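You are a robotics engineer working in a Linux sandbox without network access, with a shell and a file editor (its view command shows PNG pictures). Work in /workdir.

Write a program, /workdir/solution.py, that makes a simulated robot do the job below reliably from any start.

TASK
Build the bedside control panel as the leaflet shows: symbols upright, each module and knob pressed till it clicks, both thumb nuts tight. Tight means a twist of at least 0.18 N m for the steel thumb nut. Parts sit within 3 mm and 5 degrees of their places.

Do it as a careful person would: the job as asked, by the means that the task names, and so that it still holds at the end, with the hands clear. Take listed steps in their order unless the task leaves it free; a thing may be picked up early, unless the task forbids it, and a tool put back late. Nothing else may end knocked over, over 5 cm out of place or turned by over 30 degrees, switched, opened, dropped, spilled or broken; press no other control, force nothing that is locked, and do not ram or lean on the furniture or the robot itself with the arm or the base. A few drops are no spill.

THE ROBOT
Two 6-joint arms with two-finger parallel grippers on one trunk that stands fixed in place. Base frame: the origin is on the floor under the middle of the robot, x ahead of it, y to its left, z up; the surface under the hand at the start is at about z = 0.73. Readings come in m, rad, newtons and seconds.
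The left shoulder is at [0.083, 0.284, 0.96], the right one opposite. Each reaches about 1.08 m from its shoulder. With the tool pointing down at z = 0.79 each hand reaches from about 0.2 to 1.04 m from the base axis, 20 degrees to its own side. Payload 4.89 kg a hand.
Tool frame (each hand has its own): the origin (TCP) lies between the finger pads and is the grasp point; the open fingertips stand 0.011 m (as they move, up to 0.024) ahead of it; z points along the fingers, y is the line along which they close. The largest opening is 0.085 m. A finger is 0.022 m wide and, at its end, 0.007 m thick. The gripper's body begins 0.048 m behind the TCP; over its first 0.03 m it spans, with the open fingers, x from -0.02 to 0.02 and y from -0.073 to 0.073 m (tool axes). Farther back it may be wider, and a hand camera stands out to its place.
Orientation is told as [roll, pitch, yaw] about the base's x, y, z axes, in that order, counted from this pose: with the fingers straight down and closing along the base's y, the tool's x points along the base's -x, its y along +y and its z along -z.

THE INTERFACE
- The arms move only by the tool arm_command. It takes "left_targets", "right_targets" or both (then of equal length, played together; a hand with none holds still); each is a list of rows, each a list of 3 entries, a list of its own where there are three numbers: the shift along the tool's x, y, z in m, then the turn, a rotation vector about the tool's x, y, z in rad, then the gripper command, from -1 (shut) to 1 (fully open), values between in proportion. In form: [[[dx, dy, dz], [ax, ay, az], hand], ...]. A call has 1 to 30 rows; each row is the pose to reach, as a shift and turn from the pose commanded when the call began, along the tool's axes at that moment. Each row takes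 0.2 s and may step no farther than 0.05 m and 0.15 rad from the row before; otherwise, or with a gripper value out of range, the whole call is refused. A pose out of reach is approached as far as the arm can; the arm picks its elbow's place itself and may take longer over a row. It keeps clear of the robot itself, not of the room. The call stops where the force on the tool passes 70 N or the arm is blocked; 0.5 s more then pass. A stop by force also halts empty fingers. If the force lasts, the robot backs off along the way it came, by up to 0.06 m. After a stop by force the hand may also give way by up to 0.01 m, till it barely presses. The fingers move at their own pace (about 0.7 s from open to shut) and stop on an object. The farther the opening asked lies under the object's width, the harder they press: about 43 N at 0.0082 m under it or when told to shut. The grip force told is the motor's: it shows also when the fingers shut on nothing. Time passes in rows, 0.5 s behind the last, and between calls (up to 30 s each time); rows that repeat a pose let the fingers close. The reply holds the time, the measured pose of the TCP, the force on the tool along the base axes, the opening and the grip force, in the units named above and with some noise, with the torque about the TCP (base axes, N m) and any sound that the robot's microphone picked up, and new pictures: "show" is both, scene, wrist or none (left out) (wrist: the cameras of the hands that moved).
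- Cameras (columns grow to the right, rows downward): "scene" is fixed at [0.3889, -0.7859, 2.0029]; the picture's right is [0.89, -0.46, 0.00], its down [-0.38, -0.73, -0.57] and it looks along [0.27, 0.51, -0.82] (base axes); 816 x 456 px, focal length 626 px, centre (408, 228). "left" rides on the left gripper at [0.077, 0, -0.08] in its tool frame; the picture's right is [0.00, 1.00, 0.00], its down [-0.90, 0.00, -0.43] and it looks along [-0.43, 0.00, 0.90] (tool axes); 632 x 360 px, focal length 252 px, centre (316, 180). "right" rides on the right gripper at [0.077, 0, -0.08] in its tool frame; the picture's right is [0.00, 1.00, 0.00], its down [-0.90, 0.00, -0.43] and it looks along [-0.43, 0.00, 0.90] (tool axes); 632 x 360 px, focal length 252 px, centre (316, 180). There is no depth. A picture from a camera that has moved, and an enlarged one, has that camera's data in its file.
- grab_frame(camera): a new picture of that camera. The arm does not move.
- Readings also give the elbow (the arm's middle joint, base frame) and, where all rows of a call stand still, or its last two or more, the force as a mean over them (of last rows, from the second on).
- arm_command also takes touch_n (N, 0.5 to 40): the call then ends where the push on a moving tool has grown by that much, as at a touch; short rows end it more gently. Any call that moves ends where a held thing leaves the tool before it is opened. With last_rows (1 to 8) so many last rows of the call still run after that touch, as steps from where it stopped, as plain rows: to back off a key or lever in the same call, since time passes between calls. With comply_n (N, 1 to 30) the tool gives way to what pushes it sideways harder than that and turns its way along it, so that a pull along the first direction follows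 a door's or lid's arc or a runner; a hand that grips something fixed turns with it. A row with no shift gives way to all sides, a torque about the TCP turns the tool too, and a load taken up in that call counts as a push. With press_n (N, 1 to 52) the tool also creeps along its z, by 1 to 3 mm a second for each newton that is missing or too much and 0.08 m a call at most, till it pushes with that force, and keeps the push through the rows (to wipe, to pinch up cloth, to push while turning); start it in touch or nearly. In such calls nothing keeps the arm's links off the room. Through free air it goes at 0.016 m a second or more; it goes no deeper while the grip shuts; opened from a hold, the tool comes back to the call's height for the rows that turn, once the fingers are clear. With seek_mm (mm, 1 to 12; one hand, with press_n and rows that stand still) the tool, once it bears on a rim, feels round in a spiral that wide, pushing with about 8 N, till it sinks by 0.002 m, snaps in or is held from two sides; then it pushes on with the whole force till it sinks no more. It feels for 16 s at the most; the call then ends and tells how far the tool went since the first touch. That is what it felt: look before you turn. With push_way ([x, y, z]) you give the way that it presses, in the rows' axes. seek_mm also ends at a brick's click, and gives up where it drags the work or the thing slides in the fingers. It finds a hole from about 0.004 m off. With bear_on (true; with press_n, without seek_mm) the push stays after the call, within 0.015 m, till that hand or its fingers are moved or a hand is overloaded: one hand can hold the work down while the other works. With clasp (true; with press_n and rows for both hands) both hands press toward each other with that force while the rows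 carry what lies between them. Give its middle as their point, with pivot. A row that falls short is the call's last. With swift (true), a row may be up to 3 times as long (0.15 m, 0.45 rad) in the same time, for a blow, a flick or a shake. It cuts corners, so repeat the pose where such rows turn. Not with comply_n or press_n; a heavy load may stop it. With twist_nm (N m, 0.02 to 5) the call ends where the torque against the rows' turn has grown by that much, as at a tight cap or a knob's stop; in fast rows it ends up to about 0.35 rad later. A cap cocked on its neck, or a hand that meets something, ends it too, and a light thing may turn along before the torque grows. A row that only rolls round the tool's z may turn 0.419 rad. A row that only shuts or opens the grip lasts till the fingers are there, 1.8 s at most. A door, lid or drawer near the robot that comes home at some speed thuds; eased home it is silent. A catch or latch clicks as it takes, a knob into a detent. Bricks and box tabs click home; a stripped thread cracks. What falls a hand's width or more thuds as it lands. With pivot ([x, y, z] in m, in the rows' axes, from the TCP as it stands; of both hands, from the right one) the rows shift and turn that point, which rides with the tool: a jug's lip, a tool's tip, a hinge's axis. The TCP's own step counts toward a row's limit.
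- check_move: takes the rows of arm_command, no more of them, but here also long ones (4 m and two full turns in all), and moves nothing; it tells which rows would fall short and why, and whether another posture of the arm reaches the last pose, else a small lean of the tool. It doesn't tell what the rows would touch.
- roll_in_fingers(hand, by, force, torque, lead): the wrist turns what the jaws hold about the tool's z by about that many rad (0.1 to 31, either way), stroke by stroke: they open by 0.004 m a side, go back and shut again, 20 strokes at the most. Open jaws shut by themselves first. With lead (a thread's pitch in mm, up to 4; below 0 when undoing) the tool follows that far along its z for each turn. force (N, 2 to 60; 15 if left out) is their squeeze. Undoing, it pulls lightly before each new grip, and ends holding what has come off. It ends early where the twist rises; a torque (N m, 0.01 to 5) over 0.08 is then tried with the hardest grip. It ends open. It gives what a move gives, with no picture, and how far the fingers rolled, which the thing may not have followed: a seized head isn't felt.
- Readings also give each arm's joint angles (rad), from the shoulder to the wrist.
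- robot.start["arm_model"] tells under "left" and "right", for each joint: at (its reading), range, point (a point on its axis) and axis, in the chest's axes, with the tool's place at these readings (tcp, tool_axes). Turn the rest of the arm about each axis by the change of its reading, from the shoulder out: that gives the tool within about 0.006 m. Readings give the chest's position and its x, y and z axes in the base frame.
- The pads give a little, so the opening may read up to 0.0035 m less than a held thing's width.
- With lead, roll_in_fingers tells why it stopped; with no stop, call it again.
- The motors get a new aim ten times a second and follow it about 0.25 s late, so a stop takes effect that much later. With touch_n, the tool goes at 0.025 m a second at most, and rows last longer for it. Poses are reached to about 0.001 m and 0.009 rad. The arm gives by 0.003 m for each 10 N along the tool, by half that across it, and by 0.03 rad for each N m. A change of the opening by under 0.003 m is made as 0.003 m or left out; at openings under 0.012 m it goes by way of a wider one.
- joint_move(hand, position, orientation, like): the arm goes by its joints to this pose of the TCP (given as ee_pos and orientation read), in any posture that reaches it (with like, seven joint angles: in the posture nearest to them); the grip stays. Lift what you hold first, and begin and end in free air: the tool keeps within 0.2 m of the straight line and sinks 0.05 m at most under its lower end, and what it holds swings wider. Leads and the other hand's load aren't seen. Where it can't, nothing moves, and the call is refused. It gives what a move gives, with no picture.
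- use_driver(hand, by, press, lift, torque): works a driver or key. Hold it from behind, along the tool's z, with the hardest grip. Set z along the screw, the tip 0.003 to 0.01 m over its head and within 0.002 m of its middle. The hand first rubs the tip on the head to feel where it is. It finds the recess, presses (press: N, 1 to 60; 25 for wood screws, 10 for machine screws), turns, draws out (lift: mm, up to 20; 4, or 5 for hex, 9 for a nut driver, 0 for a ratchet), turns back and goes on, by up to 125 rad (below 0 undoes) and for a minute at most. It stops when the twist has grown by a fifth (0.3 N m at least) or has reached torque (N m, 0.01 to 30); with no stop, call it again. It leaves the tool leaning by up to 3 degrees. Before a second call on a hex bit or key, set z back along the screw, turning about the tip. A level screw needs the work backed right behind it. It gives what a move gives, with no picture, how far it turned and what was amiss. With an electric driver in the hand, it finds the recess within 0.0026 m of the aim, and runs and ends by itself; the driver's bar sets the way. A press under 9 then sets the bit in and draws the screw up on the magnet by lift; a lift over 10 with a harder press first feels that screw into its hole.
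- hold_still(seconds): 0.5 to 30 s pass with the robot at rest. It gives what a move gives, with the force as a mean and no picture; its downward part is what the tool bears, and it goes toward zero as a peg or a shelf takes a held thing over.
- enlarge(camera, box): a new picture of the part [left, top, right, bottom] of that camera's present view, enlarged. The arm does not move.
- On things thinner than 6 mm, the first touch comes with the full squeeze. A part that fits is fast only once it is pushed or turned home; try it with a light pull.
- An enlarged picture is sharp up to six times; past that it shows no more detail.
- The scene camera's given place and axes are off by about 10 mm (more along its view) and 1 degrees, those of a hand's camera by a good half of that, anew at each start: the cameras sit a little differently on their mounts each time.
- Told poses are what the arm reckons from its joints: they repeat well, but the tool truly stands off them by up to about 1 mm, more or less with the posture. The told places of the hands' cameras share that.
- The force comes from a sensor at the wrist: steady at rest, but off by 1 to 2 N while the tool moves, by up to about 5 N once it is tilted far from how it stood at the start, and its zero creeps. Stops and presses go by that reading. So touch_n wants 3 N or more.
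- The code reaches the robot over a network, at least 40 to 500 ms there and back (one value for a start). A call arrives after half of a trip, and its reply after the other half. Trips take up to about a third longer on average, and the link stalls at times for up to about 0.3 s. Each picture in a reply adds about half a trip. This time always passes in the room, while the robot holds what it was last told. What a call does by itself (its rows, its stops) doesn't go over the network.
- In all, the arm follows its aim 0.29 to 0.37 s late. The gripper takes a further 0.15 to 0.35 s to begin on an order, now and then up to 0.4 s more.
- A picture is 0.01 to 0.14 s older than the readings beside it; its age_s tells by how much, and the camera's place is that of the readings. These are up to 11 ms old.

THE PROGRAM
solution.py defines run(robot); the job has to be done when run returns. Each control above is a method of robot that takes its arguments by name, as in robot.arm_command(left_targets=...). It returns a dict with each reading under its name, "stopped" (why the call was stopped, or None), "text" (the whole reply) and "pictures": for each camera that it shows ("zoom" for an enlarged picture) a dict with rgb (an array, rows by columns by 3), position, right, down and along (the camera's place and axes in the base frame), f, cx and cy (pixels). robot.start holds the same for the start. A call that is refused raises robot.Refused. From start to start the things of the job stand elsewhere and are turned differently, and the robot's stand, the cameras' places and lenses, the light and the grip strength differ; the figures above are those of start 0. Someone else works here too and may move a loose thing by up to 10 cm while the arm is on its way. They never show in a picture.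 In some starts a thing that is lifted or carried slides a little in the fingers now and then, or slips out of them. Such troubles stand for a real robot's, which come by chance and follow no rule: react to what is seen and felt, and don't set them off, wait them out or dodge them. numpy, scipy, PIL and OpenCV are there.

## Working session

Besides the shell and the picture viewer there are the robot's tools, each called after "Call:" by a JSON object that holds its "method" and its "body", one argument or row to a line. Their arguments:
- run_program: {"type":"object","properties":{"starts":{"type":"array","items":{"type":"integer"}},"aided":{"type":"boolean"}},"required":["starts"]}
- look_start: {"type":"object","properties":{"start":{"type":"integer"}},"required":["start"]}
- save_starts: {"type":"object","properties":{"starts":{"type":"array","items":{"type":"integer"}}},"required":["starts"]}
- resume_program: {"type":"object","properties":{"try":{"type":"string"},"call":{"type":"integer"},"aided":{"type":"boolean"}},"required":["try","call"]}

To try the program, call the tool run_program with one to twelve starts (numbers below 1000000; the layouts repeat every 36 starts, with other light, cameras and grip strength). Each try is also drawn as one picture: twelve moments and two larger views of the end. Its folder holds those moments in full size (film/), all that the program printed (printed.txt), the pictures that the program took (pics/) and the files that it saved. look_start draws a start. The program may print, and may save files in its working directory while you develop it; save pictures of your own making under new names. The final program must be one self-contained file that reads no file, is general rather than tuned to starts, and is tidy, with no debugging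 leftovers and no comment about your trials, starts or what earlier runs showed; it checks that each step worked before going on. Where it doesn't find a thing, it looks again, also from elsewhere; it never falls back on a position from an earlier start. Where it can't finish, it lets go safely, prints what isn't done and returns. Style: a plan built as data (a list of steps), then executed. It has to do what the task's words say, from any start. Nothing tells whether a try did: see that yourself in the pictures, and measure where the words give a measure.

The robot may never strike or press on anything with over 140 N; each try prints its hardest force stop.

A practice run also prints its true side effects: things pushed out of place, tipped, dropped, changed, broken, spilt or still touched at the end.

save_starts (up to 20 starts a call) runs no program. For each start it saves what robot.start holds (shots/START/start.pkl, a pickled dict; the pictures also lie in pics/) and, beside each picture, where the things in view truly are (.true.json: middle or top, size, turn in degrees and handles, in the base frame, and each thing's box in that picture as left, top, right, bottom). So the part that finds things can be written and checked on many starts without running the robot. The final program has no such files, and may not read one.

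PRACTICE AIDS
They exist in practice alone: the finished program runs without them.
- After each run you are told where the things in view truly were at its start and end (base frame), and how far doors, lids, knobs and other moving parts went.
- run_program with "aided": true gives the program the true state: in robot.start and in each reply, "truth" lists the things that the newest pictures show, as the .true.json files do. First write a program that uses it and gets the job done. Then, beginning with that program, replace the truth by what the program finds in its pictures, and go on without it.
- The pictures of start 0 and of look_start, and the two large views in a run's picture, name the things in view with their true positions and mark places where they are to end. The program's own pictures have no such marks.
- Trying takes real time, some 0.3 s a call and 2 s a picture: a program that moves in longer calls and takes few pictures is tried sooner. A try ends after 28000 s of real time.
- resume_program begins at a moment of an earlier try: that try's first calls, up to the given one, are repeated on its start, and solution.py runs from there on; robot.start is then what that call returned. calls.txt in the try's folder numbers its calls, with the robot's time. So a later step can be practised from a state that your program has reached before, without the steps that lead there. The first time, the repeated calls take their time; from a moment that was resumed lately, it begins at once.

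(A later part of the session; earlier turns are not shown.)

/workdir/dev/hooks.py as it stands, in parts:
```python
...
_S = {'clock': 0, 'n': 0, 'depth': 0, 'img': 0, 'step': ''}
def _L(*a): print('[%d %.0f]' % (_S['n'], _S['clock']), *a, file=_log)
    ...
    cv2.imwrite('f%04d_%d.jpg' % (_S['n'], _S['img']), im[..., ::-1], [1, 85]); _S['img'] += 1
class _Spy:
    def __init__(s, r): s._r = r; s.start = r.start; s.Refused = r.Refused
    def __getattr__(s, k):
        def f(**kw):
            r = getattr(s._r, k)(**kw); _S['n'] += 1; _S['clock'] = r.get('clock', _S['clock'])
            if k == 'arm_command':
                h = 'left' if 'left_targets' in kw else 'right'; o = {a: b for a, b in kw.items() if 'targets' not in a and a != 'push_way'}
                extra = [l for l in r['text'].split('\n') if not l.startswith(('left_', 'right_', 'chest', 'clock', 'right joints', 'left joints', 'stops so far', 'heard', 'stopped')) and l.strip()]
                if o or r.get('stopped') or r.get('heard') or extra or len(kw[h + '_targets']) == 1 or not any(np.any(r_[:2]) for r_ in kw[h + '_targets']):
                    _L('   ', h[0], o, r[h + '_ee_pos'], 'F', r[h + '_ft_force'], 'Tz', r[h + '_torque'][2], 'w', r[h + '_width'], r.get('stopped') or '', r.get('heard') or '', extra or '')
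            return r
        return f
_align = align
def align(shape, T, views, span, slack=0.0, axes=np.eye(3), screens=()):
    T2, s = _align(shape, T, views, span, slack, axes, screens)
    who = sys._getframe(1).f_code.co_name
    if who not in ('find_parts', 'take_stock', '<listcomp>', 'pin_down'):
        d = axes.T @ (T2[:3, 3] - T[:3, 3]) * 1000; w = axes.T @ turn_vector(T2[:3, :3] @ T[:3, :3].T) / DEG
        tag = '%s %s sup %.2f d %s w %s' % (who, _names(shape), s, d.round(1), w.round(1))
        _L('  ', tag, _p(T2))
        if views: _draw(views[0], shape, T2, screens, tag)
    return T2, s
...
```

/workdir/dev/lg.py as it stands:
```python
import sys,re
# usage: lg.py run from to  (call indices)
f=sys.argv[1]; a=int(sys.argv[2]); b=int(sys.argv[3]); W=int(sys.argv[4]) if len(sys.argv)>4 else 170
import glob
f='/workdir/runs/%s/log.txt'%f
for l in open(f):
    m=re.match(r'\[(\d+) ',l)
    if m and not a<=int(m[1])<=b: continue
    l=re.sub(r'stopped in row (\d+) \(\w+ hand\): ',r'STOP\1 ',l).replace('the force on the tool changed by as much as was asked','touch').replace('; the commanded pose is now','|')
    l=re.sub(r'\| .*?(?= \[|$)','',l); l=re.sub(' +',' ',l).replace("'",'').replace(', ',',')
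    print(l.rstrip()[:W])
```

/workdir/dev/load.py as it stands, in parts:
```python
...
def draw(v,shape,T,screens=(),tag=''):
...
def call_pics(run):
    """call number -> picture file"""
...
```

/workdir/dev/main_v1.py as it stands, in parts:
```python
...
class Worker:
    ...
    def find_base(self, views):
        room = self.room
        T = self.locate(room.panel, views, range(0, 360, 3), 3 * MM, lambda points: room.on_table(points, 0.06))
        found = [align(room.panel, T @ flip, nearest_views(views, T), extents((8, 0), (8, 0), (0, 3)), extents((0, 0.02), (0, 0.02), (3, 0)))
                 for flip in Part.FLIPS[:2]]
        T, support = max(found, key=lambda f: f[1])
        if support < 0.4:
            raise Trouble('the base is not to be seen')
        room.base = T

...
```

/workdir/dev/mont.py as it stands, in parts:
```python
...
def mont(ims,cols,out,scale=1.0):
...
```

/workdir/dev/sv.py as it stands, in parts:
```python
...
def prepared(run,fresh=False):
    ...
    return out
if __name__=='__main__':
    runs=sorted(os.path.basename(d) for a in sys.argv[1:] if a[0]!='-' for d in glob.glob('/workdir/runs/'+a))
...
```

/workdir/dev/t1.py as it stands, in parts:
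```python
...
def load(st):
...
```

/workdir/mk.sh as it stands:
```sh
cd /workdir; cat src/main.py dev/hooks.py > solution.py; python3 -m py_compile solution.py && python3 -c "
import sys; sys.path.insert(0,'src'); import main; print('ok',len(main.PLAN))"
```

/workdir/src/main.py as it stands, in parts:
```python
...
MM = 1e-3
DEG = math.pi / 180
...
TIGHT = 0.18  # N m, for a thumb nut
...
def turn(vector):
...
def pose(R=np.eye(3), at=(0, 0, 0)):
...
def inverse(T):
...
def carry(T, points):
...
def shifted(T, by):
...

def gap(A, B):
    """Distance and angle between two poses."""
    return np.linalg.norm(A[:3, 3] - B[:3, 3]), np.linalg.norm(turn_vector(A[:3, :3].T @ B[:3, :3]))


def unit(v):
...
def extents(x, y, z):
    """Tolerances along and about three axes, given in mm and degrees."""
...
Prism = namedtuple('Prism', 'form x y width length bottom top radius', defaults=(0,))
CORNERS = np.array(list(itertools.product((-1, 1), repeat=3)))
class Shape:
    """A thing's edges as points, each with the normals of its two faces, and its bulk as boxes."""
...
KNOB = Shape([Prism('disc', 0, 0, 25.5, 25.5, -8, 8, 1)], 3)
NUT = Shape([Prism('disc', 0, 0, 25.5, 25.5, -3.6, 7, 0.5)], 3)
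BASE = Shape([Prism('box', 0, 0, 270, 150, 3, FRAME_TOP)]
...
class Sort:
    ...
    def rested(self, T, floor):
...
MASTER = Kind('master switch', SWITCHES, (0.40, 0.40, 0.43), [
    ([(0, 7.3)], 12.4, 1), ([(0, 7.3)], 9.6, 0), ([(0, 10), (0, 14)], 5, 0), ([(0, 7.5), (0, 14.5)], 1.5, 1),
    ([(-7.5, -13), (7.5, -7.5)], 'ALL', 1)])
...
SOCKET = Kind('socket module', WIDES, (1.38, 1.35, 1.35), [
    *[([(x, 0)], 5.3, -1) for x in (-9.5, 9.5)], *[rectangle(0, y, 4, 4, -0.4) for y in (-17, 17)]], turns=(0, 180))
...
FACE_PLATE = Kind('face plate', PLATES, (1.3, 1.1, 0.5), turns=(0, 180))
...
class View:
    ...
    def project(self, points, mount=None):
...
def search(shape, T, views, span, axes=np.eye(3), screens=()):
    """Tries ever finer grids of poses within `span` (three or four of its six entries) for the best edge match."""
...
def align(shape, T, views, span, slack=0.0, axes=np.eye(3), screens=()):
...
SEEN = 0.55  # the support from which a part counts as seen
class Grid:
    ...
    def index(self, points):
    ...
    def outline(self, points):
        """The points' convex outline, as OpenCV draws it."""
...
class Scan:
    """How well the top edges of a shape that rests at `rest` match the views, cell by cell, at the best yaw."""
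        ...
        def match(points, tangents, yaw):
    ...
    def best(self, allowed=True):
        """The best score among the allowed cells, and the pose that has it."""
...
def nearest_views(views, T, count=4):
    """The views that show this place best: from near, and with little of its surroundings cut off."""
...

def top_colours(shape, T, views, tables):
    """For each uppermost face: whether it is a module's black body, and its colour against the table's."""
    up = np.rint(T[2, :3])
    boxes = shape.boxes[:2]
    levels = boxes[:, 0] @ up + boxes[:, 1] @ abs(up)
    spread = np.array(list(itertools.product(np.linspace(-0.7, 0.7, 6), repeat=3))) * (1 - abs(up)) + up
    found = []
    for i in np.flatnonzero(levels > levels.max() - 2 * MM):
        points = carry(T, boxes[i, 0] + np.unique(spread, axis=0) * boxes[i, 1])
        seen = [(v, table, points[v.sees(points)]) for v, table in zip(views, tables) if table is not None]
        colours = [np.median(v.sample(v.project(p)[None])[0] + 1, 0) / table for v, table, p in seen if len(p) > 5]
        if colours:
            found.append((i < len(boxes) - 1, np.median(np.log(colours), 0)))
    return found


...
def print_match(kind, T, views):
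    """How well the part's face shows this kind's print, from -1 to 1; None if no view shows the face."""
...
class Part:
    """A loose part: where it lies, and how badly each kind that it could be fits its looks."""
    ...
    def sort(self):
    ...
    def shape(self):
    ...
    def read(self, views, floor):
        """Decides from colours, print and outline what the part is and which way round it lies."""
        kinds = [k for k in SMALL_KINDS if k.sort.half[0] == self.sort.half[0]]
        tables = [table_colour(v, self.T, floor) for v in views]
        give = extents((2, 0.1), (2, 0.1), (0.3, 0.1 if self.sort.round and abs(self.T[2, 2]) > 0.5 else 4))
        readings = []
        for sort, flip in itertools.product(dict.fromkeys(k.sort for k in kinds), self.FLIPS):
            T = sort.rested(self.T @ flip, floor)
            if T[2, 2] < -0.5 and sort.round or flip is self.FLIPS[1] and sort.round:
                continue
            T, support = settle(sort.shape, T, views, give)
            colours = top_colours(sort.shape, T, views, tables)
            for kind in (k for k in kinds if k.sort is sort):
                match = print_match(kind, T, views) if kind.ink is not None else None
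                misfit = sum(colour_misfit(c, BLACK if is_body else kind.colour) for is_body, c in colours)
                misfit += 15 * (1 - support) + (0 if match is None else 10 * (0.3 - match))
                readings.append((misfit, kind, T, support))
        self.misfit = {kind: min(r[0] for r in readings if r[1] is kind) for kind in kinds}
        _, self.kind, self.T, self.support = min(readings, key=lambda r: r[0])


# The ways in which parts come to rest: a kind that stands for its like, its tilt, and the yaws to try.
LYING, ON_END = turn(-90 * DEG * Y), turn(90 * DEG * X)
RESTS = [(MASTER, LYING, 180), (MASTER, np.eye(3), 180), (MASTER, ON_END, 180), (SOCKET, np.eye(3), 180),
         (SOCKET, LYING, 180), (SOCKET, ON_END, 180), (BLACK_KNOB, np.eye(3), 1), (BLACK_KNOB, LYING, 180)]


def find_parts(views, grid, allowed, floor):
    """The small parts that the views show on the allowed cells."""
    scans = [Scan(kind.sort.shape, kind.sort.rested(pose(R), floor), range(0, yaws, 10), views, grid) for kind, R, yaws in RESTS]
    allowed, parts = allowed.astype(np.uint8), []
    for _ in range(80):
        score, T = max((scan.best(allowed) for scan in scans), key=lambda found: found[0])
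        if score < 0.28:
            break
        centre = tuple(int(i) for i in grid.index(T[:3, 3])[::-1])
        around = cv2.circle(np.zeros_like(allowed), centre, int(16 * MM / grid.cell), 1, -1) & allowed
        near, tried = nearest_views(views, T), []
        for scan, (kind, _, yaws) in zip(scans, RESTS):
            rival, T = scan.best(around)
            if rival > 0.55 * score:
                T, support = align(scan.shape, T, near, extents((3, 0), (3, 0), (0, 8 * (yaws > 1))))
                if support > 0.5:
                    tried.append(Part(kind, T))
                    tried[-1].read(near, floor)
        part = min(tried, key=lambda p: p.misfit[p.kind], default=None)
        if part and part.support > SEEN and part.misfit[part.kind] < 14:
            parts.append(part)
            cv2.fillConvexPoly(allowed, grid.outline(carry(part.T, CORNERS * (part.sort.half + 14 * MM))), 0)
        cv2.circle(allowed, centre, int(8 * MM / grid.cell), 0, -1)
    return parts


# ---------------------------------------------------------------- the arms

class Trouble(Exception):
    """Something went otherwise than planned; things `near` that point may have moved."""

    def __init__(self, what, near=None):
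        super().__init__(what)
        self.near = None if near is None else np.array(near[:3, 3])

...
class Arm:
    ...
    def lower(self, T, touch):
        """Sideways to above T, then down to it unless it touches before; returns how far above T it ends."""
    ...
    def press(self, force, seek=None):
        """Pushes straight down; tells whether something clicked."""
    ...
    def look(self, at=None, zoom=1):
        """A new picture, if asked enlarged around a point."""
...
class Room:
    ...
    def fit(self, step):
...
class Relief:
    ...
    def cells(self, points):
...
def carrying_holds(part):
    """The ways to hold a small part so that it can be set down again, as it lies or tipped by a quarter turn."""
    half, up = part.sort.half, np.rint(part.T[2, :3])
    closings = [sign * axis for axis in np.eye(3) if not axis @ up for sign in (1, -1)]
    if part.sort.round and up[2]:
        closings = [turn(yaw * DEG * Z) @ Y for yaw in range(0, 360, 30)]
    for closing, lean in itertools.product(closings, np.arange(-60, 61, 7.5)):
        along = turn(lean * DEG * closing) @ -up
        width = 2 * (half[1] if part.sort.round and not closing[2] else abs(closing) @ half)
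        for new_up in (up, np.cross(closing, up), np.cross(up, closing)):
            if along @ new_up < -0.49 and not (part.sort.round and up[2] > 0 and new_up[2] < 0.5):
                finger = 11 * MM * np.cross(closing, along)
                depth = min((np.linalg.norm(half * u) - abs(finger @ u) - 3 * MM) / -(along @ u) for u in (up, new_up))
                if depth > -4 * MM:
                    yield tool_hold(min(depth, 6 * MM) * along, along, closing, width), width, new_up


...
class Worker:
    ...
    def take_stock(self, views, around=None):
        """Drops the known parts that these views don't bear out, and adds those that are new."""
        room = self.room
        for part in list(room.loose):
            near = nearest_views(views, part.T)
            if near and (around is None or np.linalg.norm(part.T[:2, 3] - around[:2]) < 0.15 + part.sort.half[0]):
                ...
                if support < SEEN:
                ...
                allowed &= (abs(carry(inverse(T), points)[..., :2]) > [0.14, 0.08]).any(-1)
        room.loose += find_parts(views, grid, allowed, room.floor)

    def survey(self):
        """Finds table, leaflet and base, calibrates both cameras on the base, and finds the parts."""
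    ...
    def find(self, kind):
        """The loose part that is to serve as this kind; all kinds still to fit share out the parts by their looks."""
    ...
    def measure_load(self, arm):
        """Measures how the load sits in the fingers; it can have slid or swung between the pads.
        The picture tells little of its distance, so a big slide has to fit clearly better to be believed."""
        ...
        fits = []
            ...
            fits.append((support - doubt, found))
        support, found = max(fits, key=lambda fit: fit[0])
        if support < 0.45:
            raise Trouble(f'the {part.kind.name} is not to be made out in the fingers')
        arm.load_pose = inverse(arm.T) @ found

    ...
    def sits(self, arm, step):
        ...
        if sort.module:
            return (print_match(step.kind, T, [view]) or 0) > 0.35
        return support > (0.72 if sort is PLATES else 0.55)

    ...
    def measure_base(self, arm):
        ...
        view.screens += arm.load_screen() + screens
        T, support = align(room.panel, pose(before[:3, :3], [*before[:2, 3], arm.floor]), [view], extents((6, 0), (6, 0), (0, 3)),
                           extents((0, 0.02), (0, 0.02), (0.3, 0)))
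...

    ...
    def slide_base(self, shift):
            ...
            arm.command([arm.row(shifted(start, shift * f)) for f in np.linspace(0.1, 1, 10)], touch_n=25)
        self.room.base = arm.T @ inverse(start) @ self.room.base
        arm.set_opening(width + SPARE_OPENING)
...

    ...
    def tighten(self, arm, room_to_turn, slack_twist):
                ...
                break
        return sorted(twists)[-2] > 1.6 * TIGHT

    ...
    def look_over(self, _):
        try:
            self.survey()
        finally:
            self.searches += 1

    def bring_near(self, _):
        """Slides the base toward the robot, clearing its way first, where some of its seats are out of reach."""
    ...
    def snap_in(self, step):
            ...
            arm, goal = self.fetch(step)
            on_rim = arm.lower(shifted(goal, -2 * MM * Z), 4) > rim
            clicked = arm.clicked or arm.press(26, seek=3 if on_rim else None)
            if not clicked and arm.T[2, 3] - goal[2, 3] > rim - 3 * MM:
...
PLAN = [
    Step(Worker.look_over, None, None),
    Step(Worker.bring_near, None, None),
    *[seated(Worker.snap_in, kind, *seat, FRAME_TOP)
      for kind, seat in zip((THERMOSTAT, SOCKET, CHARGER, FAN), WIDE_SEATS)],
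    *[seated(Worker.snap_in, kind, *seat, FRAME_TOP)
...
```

```bash
cd /workdir; python dev/lg.py 022_start118 79 88 150 | cut -c1-150; cat > dev/sl2.py <<'E'
import sys,glob,re,os,numpy as np
rows=[]
for d in sorted(sum((glob.glob('/workdir/runs/'+a) for a in sys.argv[1:]),[])):
    L=[l for l in open(d+'/log.txt')]
    ms=[(i,re.match(r'\[(\d+) \d+\] +measure_load (\w+) sup (\S+) d \[(.*?)\] w \[(.*?)\]',l)) for i,l in enumerate(L)]
    ms=[(i,m) for i,m in ms if m]
    for k in range(0,len(ms),3):
        g=ms[k:k+3]; j=int(np.argmax([float(m[3])-p for (i,m),p in zip(g,(0,.12,.2))])); m=g[j][1]
        if m[2] not in('SWITCH','WIDE','DIAL') or not any('measure_base' in l for l in L[g[0][0]-1:g[0][0]]): continue
        nxt=L[g[2][0]+1:g[2][0]+12]; lo=[l for l in nxt if 'lower from' in l]; pr=[l for l in nxt if 'press_n' in l]
        if len(lo)<2: continue
        short=float(re.search(r'short (\S+)',lo[1])[1])
        def xz(m):
            a,y,r=np.array(m[4].split(),float); return a*.78-r*.62,a*.62+r*.78
        x,z=xz(m); a=float(m[4].split()[0])
        rows.append((os.path.basename(d)[9:],int(m[1]),m[2],j,x,z,a,short,float(m[5].split()[1]),bool(pr and 'seek' in pr[0])))
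ok=[r for r in rows if r[7]<8]
for nm in('SWITCH','WIDE','DIAL'):
    A=np.array([r[4:9] for r in ok if r[2]==nm]); print(nm,len(A),'short pct',np.percentile(A[:,3],[5,25,50,75,95]))
A=np.array([r[4:9] for r in ok]); typ=np.median(A[:,3]); zt=A[:,1]+A[:,3]-typ; xt=(A[:,2]-.62*zt)/.78
print('true z pct',np.percentile(zt,[2,10,50,90,98]).round(1),'true x pct',np.percentile(xt,[2,10,50,90,98]).round(1),'fit x err',np.percentile(A[:,0]-xt,[2,10,50,90,98]).round(1))
for r,z,x in zip(ok,zt,xt):
    if abs(z)>2 or abs(x)>2 or r[3]: print(r[:4],'fit x %.1f z %.1f | true x %.1f z %.1f pitch %.0f'%(r[4],r[5],x,z,r[8]))
for r in rows:
    if r[7]>=8: print('RIM',r[:4],'fit x %.1f z %.1f short %.1f pitch %.0f'%(r[4],r[5],r[7],r[8]))
E
python dev/sl2.py '022*'
```

```text
[79 169] r {touch_n: 6} [0.9412,-0.1323,0.7556] F [0.5,1.1,0.0] Tz 0.04 w 0.0543
[79 169] lower from [ -0.2 0.3 -64.8] short 0.3 off [-0.1 0. ] 0.4 deg
[80 171] r {} [0.9413,-0.1323,0.7558] F [0.7,1.3,0.2] Tz 0.06 w 0.0444
[81 172] picked socket module right cost 1.4 hold z [-0.5 0. -0.87] y [0. 1. 0.] up [0. 0. 1.]
[83 175] measure_load WIDE sup 0.63 d [-1.1 -0.1 0.8] w [0. 2.4 0.6] (0.5251 -0.1769 0.8107)
[83 175] measure_load WIDE sup 0.94 d [-0.7 -0.1 3.9] w [0.3 1.5 0.3] (0.5251 -0.1770 0.8077)
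[83 175] measure_load WIDE sup 0.94 d [-0.2 -0.1 2.8] w [0.3 5.3 0.4] (0.5251 -0.1763 0.8087)
[84 180] r {touch_n: 4} [0.5248,-0.1817,0.7587] F [0.7,1.4,0.2] Tz 0.05 w 0.0444 STOP19 touch; the commanded pose now lies on the rows line,as far alo
[84 180] lower from [ -0.1 2.4 -70.1] short 3.5 off [-0.3 -0.4] 0.3 deg
[85 181] r {} [0.5248,-0.1817,0.7587] F [0.4,0.8,-0.2] Tz 0.03 w 0.0519
[86 183] set down (0.5250 -0.1750 0.7414)
[88 184] inspect WIDE sup 0.95 d [0.6 0.2 0.3] w [-0. 0. 0.6] (0.5254 -0.1752 0.7418)
[88 184] read True socket module (0.5254 -0.1752 0.7418) up[0 0 1] sup 0.95 [-0.3,5.7]
SWITCH 53 short pct [3.   3.5  3.8  4.3  6.26]Traceback (most recent call last):
  File "/workdir/dev/sl2.py", line 19, in <module>
    A=np.array([r[4:9] for r in ok if r[2]==nm]); print(nm,len(A),'short pct',np.percentile(A[:,3],[5,25,50,75,95]))
                                                                                            ~^^^^^
IndexError: too many indices for array: array is 1-dimensional, but 2 were indexed
```

```bash
cd /workdir; sed -i 's/ok=\[r for r in rows if r\[7\]<8\]/ok=[r for r in rows if r[7]<8]; print([r[7] for r in rows if r[2]!="SWITCH"])/; s/for nm in(.SWITCH.,.WIDE.,.DIAL.):/for nm in ["SWITCH"]:/' dev/sl2.py; python dev/sl2.py '022*'; python dev/lg.py 022_start118 92 101 150
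```

```text
[11.0, 12.5, 10.7, 13.5, 11.4, 12.0, 14.3, 15.4, 10.4, 10.4, 10.8, 11.9, 11.0, 12.3, 15.3, 10.8, 13.5, 13.5, 10.9, 15.3, 13.7, 12.8, 13.6, 12.3, 11.5, 11.9, 14.0, 12.4, 18.2, 13.4, 12.2, 11.4]
SWITCH 53 short pct [3.   3.5  3.8  4.3  6.26]
true z pct [-1.1 -0.7 -0.1  1.5  3.1] true x pct [-1.3 -1.   0.2  1.3  2.2] fit x err [-0.7 -0.5  0.   1.3  2.5]
('111', 260, 'SWITCH', 0) fit x 2.1 z 1.3 | true x 2.8 z 0.4 pitch -2
('111', 322, 'SWITCH', 0) fit x 1.8 z 0.6 | true x 2.2 z 0.1 pitch -3
('111', 348, 'SWITCH', 1) fit x 1.9 z -1.8 | true x 0.7 z -0.2 pitch -4
('112', 189, 'SWITCH', 0) fit x 0.8 z -0.2 | true x -1.6 z 2.8 pitch -0
('112', 371, 'SWITCH', 1) fit x 2.2 z -3.9 | true x -0.4 z -0.7 pitch 5
('113', 377, 'SWITCH', 1) fit x 1.1 z -0.4 | true x 0.1 z 0.9 pitch -3
('114', 290, 'SWITCH', 0) fit x 1.6 z 0.4 | true x -1.2 z 4.0 pitch -2
('114', 368, 'SWITCH', 0) fit x 1.5 z 1.7 | true x 0.5 z 3.1 pitch -4
('115', 177, 'SWITCH', 0) fit x 0.7 z 0.2 | true x -0.9 z 2.3 pitch -4
('116', 415, 'SWITCH', 1) fit x 1.2 z -0.7 | true x 0.2 z 0.6 pitch -3
('118', 433, 'SWITCH', 1) fit x 2.3 z -1.9 | true x 1.0 z -0.3 pitch -3
RIM ('111', 67, 'DIAL', 0) fit x 0.0 z 0.6 short 11.0 pitch -1
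RIM ('111', 84, 'WIDE', 0) fit x 1.0 z 0.8 short 12.5 pitch -0
RIM ('111', 100, 'WIDE', 0) fit x -0.5 z 1.0 short 10.7 pitch 0
RIM ('111', 116, 'DIAL', 0) fit x 0.5 z 0.4 short 13.5 pitch -1
RIM ('111', 234, 'SWITCH', 0) fit x 1.2 z 0.1 short 13.2 pitch -3
RIM ('112', 75, 'DIAL', 0) fit x -1.7 z 0.3 short 11.4 pitch 0
RIM ('112', 95, 'WIDE', 0) fit x -0.6 z -0.4 short 12.0 pitch -0
RIM ('112', 111, 'WIDE', 0) fit x 1.3 z 1.1 short 14.3 pitch 0
RIM ('112', 126, 'DIAL', 0) fit x 0.1 z 0.5 short 15.4 pitch -0
RIM ('112', 346, 'SWITCH', 0) fit x 1.1 z -0.5 short 14.8 pitch 2
RIM ('113', 94, 'DIAL', 0) fit x 0.9 z 1.2 short 10.4 pitch -0
RIM ('113', 123, 'WIDE', 0) fit x -0.3 z 0.2 short 10.4 pitch -0
RIM ('113', 149, 'WIDE', 0) fit x -0.5 z 0.3 short 10.8 pitch 1
RIM ('113', 165, 'DIAL', 0) fit x 0.0 z 0.6 short 11.9 pitch -1
RIM ('113', 199, 'SWITCH', 0) fit x -0.5 z 0.1 short 11.3 pitch -2
RIM ('113', 225, 'SWITCH', 0) fit x -0.6 z -0.4 short 9.1 pitch -2
RIM ('114', 67, 'DIAL', 0) fit x 0.2 z 0.9 short 11.0 pitch -0
RIM ('114', 90, 'WIDE', 0) fit x 0.4 z 0.2 short 12.3 pitch -1
RIM ('114', 107, 'WIDE', 0) fit x 1.1 z -0.7 short 15.3 pitch -0
RIM ('114', 123, 'DIAL', 0) fit x 0.8 z 1.0 short 10.8 pitch -0
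RIM ('114', 212, 'SWITCH', 0) fit x 0.1 z -0.1 short 13.4 pitch 3
RIM ('114', 343, 'SWITCH', 0) fit x 2.4 z 2.6 short 17.7 pitch 3
RIM ('115', 86, 'DIAL', 0) fit x 0.0 z 0.3 short 13.5 pitch -1
RIM ('115', 103, 'WIDE', 0) fit x -0.2 z 0.5 short 13.5 pitch -1
RIM ('115', 135, 'WIDE', 1) fit x -0.6 z 6.7 short 10.9 pitch -1
RIM ('115', 151, 'DIAL', 1) fit x 1.1 z 6.8 short 15.3 pitch 1
RIM ('115', 232, 'SWITCH', 0) fit x -0.1 z 0.8 short 14.4 pitch -1
RIM ('115', 413, 'SWITCH', 0) fit x 1.6 z 2.0 short 17.6 pitch -4
RIM ('116', 68, 'DIAL', 0) fit x -0.5 z 1.0 short 13.7 pitch -0
RIM ('116', 111, 'WIDE', 0) fit x -0.6 z -0.6 short 12.8 pitch 0
RIM ('116', 127, 'WIDE', 0) fit x 1.3 z 0.4 short 13.6 pitch 0
RIM ('116', 145, 'DIAL', 0) fit x 1.0 z 4.2 short 12.3 pitch -2
RIM ('117', 68, 'DIAL', 0) fit x -0.2 z -0.4 short 11.5 pitch -1
RIM ('117', 84, 'WIDE', 0) fit x -0.3 z -0.1 short 11.9 pitch -0
RIM ('117', 101, 'WIDE', 0) fit x 0.6 z -1.1 short 14.0 pitch 0
RIM ('117', 118, 'DIAL', 0) fit x -0.7 z 0.3 short 12.4 pitch 0
RIM ('117', 154, 'SWITCH', 0) fit x 0.5 z -0.5 short 15.1 pitch -3
RIM ('117', 232, 'SWITCH', 0) fit x -0.2 z -0.2 short 14.2 pitch -2
RIM ('117', 385, 'SWITCH', 0) fit x 1.8 z 2.6 short 19.3 pitch -3
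RIM ('118', 68, 'DIAL', 1) fit x -0.7 z 4.2 short 18.2 pitch -1
RIM ('118', 94, 'WIDE', 0) fit x -0.0 z -0.4 short 13.4 pitch -1
RIM ('118', 145, 'WIDE', 0) fit x -1.0 z 0.3 short 12.2 pitch 0
RIM ('118', 173, 'DIAL', 0) fit x -0.4 z 0.5 short 11.4 pitch -0
RIM ('118', 220, 'SWITCH', 0) fit x 0.0 z -1.1 short 16.5 pitch 3
[93 195] measure_base PANEL sup 0.96 d [-0.7 0.4 0.3] w [0. 0. 0.] (0.7862 -0.1015 0.7278)
[94 195] measure_load WIDE sup 0.95 d [-0.3 0.3 -0.3] w [ 0.2 -0.9 -0.1] (0.8174 -0.0718 0.8104)
[94 195] measure_load WIDE sup 0.95 d [-0.3 0.2 -0.4] w [ 0.4 -0.9 -0. ] (0.8174 -0.0718 0.8105)
[94 195] measure_load WIDE sup 0.95 d [-0.3 0.3 -0.4] w [ 0.3 -0.9 -0.1] (0.8174 -0.0718 0.8106)
[95 195] hand print socket 0.48
[95 195] hand print socket 0.48
[95 195] hand print socket 0.47
[96 200] r {touch_n: 6} [0.8171,-0.0723,0.7968] F [0.1,0.6,-0.2] Tz 0.0 w 0.0444
[96 200] lower from [ -0.5 -0.7 -38.8] short 0.5 off [0.4 0.2] 0.4 deg
[97 201] r {touch_n: 4} [0.8165,-0.0727,0.7897] F [-0.2,-0.9,-0.2] Tz 0.0 w 0.0444 STOP5 touch; the commanded pose now lies on the rows line,as far al
[97 201] lower from [ -0.4 -0.2 -20.5] short 13.4 off [-0.2 -0.2] 0.5 deg
[98 204] r {press_n: 26} [0.8168,-0.0725,0.7786] F [-6.8,-2.7,25.8] Tz 0.03 w 0.0444 snap
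[99 206] r {} [0.8167,-0.0726,0.7786] F [0.3,0.3,-0.4] Tz 0.01 w 0.0524
```

```bash
cd /workdir; python - <<'E'
s=open('src/main.py').read()
def rep(a,b,n=1):
    global s
    assert s.count(a)==n,(a,s.count(a))
    s=s.replace(a,b)
a=s.index('        """Measures how the load sits in the fingers;'); b=s.index('        support, found = max(fits')
s=s[:a]+'''        """Measures how the load sits in the fingers. It may have swung, or slid down between the pads; the picture
        tells little of its distance, so a slide in any other direction has to fit clearly better to be believed."""
        part, T, view = arm.load, arm.T @ arm.load_pose, arm.look()
        axes, down = arm.T[:3, :3], unit(-arm.T[2, :3] * [1, 0, 1])
        axes = axes @ np.column_stack([np.cross(Y, down), Y, down])
        fits = []
        for across, along, swing, doubt in ((0, 4, 5, 0), (0, 10, 12, 0.05), (8, 12, 15, 0.3), (14, 14, 35, 0.35)):
            found, support = align(part.shape, T, [view], extents((across, 0), (1.2, swing), (along, 0)),
                                   extents((0.25, 1), (1, 0), (0, 1)), axes)
            fits.append((support - doubt, found))
'''+s[b:]
rep("        if support < 0.45:\n            raise Trouble(f'the {part.kind.name} is not to be made","        if support < 0.4:\n            raise Trouble(f'the {part.kind.name} is not to be made")
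rep("            return (print_match(step.kind, T, [view]) or 0) > 0.35","            return any((print_match(step.kind, at, [view]) or 0) > 0.35 for at in (T, seat))")
rep('''def gap(A, B):''','''def levelled(T, z):
    return pose(turn(math.atan2(T[1, 0], T[0, 0]) * Z), [*T[:2, 3], z])


def gap(A, B):''')
rep("pose(before[:3, :3], [*before[:2, 3], arm.floor])","levelled(before, arm.floor)")
rep("self.room.base = arm.T @ inverse(start) @ self.room.base","self.room.base = shifted(self.room.base, arm.T[:3, 3] - start[:3, 3])")
rep("return sorted(twists)[-2] > 1.6 * TIGHT","return sorted(twists)[-2] > 1.4 * TIGHT")
rep("if part.sort.round and up[2]:","if part.sort.round and up[2] > 0:")
rep("misfit += 15 * (1 - support) + (0","misfit += 0.3 * (flip is not self.FLIPS[0]) + 15 * (1 - support) + (0")
open('src/main.py','w').write(s)
E
cat > dev/t16.py <<'E'
from sv import *
cp=call_pics('022_start117')
ims=[cv2.resize(cv2.imread(cp[n])[130:250,245:365,::-1],None,fx=4,fy=4,interpolation=cv2.INTER_CUBIC) for n in (473,511)]
mont(ims,2,'/workdir/v/m.png',1)
E
cd dev; python t16.py; grep -n "leaflet\|Leaflet" ../dev/*.py | head -3
```

```text
../dev/main_v1.py:1:"""Builds the bedside control panel as its leaflet shows.
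../dev/main_v1.py:172:# Loose parts have their origin in their middle; base, plate and leaflet on their underside.
../dev/main_v1.py:855:        self.table = self.leaflet = self.base = None
```

View /workdir/v/m.png

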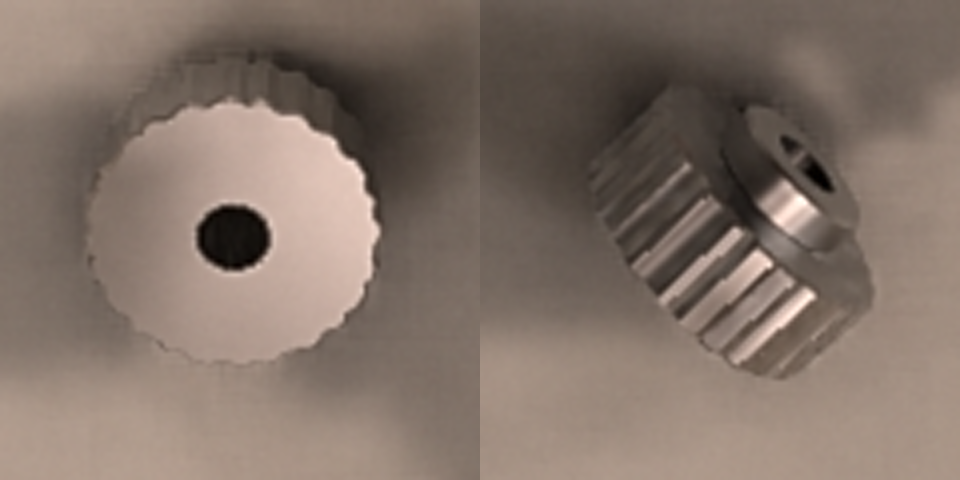

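```bash
cd /workdir; python - <<'E'
s=open('src/main.py').read()
def rep(a,b,n=1):
    global s
    assert s.count(a)==n,(a,s.count(a))
    s=s.replace(a,b)
rep("NUT = Shape([Prism('disc', 0, 0, 25.5, 25.5, -3.6, 7, 0.5)], 3)","NUT = Shape([Prism('disc', 0, 0, 25.5, 25.5, -3.6, 7, 0.5), Prism('disc', 0, 0, 13, 13, -7, -3.6)], 3)")
a=s.index('def top_colours('); b=s.index('    levels = boxes[:, 0] @ up')
s=s[:a]+'''def top_colours(sort, T, views, tables):
    """For each uppermost face: whether it is a module's black body, and its colour against the table's."""
    up = np.rint(T[2, :3])
    boxes = sort.shape.boxes[:1 + sort.module]
'''+s[b:]
rep("top_colours(sort.shape, T, views, tables)","top_colours(sort, T, views, tables)")
rep('''            if T[2, 2] < -0.5 and sort.round or flip is self.FLIPS[1] and sort.round:
                continue
''','''            if sort.round and flip[0, 0] < 0:
                continue
''')
rep("misfit += 0.3 * (flip is not self.FLIPS[0]) + 15 * (1 - support) + (0 if match is None else 10 * (0.3 - match))",
    "misfit += 15 * (1 - support) + (0 if match is None else 10 * (0.3 - match))\n                misfit += 0.3 * (flip is not self.FLIPS[0]) + 1.5 * (T[2, 2] < -0.5)")
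a=s.index("# The ways in which parts come to rest"); b=s.index("# ---------------------------------------------------------------- the arms")
s=s[:a]+'''# The ways in which parts come to rest: a kind that stands for its like, its tilt, and the yaws to try.
LYING, ON_END = turn(-90 * DEG * Y), turn(90 * DEG * X)
RESTS = [(MASTER, LYING, 180), (MASTER, np.eye(3), 180), (MASTER, ON_END, 180), (SOCKET, np.eye(3), 180),
         (SOCKET, LYING, 180), (SOCKET, ON_END, 180), (BLACK_KNOB, np.eye(3), 1)]


def on_rim(T, views, floor):
    """First guesses at a round part that stands on its rim near T; it has no level edges for a scan to find."""
    fits = [(kind, *align(kind.sort.shape, kind.sort.rested(pose(turn(yaw * DEG * Z) @ LYING, T[:3, 3]), floor), views[:2],
                          extents((9, 0), (9, 0), (0, 15))))
            for kind, yaws in ((BLACK_KNOB, 180), (THUMB_NUT, 360)) for yaw in range(0, yaws, 30)]
    return [(kind, T, 8) for kind, T, _ in sorted(fits, key=lambda fit: -fit[2])[:3]]


def best_reading(guesses, views, floor):
    """The part that fits best, starting from guesses (kind, pose, degrees of yaw to try); None if none fits."""
    parts = []
    for kind, T, spin in guesses:
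        T, support = align(kind.sort.shape, T, views, extents((3, 0), (3, 0), (0, spin)))
        if support > 0.45:
            parts.append(Part(kind, T))
            parts[-1].read(views, floor)
    return min((p for p in parts if p.support > SEEN and p.misfit[p.kind] < 14), key=lambda p: p.misfit[p.kind], default=None)


def find_parts(views, grid, allowed, floor, thorough):
    """The small parts that the views show on the allowed cells."""
    scans = [Scan(kind.sort.shape, kind.sort.rested(pose(R), floor), range(0, yaws, 10), views, grid) for kind, R, yaws in RESTS]
    allowed, parts = allowed.astype(np.uint8), []
    for _ in range(80):
        score, T = max((scan.best(allowed) for scan in scans), key=lambda found: found[0])
        if score < (0.2 if thorough else 0.28):
            break
        centre = tuple(int(i) for i in grid.index(T[:3, 3])[::-1])
        around = cv2.circle(np.zeros_like(allowed), centre, int(16 * MM / grid.cell), 1, -1) & allowed
        near = nearest_views(views, T)
        guesses = [(kind, at, 8 * (yaws > 1)) for scan, (kind, _, yaws) in zip(scans, RESTS)
                   for rival, at in [scan.best(around)] if rival > 0.55 * score]
        part = best_reading(guesses, near, floor)
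        if thorough and (not part or part.misfit[part.kind] > 4):
            part = best_reading(guesses + on_rim(T, near, floor), near, floor)
        if part:
            parts.append(part)
            cv2.fillConvexPoly(allowed, grid.outline(carry(part.T, CORNERS * (part.sort.half + 14 * MM))), 0)
        cv2.circle(allowed, centre, int(8 * MM / grid.cell), 0, -1)
    return parts


'''+s[b:]
rep("find_parts(views, grid, allowed, room.floor)","find_parts(views, grid, allowed, room.floor, thorough=self.searches > 0)")
rep('''        try:
            self.survey()
        finally:
            self.searches += 1
''','''        try:
            self.survey()
        finally:
            self.searches += 1
''')
rep("            on_rim = arm.lower(shifted(goal, -2 * MM * Z), 4) > rim\n            clicked = arm.clicked or arm.press(26, seek=3 if on_rim else None)","            caught = arm.lower(shifted(goal, -2 * MM * Z), 4) > rim\n            clicked = arm.clicked or arm.press(26, seek=3 if caught else None)")
open('src/main.py','w').write(s)
h=open('dev/hooks.py').read()
h=h.replace("('find_parts', 'take_stock',","('best_reading', 'take_stock',")
open('dev/hooks.py','w').write(h)
E
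cat > dev/t16.py <<'E'
from sv import *
import time
def replay(run,lo,hi,known=()):
    """worker with calibration of the run and the wide views of calls lo..hi"""
    w,_,_=prepared(run); arms={a.side:a for a in w.arms}
    vs=[view(f,arms[f.split('_')[-1][:-4]].mount) for n,f in call_pics(run).items() if lo<=n<=hi and 'zoom' not in f]
    return w,vs
if __name__=='__main__':
    w,vs=replay('022_start117',477,483); w.searches=1; w.todo=PLAN[-3:]; t=time.process_time()
    w.take_stock(vs,np.array([.82,-.23,.73])); print('cpu',time.process_time()-t)
    ims=[]
    for p in w.room.loose:
        print(p.kind.name,p.T[:3,3].round(4),p.T[:3,2].round(2),p.support,{k.name:round(m,1) for k,m in p.misfit.items()})
        for v in vs:
            u=v.project(p.T[:3,3]).astype(int); im=np.pad(draw(v,p.shape,p.T),((40,40),(40,40),(0,0)))[u[1]:u[1]+80,u[0]:u[0]+80]
            ims.append(cv2.resize(im,None,fx=3,fy=3))
    z=view(call_pics('022_start117')[511],w.arms[1].mount,0.036)
    for p in w.room.loose:
        p.T,s=align(p.shape,p.T,[z],extents((7,0),(7,0),(0,10))); p.read([z],w.room.floor); print(s,p.kind.name,p.T[:3,3].round(4),p.T[:3,2].round(2),p.support,{k.name:round(m,1) for k,m in p.misfit.items()})
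        ims.append(cv2.resize(draw(z,p.shape,p.T)[130:250,245:365],None,fx=2,fy=2))
    mont(ims,4,'/workdir/v/m.png',1)
E
cd dev; python t16.py
```

```text
cpu 0.998351554000001
steel thumb nut [ 0.7989 -0.2342  0.7407] [ 0.42 -0.91 -0.  ] 0.774230252737832 {'thermostat knob': np.float64(17.0), 'fan speed knob': np.float64(13.4), 'steel thumb nut': np.float64(4.6)}
0.6653516115103331 steel thumb nut [ 0.7985 -0.2346  0.7407] [ 0.39 -0.92 -0.  ] 0.6641129945163373 {'thermostat knob': np.float64(18.0), 'fan speed knob': np.float64(12.8), 'steel thumb nut': np.float64(9.6)}
```

View /workdir/v/m.png

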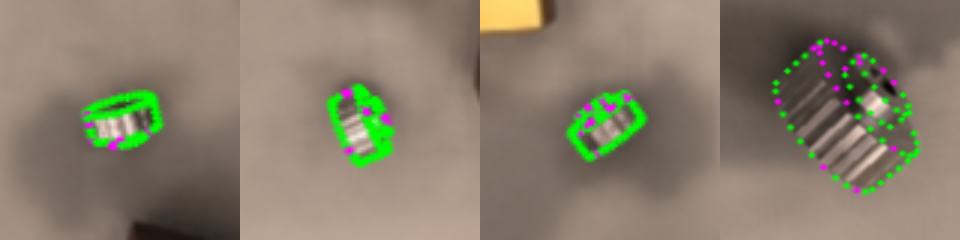

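```bash
cd /workdir; cat mk.sh; python - <<'E'
h=open('dev/hooks.py').read()
h=h.replace("""        def f(**kw):
""","""        def f(**kw):
            if k == 'arm_command' and INJECT and 'w' in _S and len(kw) == 1:
                (key, rows), = kw.items(); arm = next(a for a in _S['w'].arms if a.side in key)
                if arm.load and arm.load.kind is not FACE_PLATE and len(rows) > 2 and _rng.random() < INJECT * (2 if arm.load.sort.round else 1):
                    j = int(_rng.integers(1, len(rows))); rows = (rows + rows[-1:] * 4)[:j + 3]
                    rows = [[a, b, g if i < j else 2 * (arm.load_width + .012) / .085 - 1] for i, (a, b, g) in enumerate(rows)]
                    _L('INJECT', arm.load.kind.name, j, len(kw[key])); s._r.arm_command(**{key: rows}); _S['n'] += 1
                    kw = {key: [[[0, 0, 0], [0, 0, 0], -1]]}
""")
h=h.replace("class _Spy:","_rng = np.random.default_rng(int(time.time() * 1000) % 100000)\nif INJECT: Worker.ATTEMPTS = 7\nclass _Spy:")
open('dev/hooks.py','w').write(h)
E
cat > mk.sh <<'E'
cd /workdir; (cat src/main.py; echo; echo "INJECT = ${1:-0}"; cat dev/hooks.py; [ -n "$2" ] && cat $2) > solution.py; python -c "import ast;ast.parse(open('solution.py').read());print('ok')"
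E
sh mk.sh 0.13
```

```text
cd /workdir; cat src/main.py dev/hooks.py > solution.py; python3 -m py_compile solution.py && python3 -c "
import sys; sys.path.insert(0,'src'); import main; print('ok',len(main.PLAN))"
ok
```

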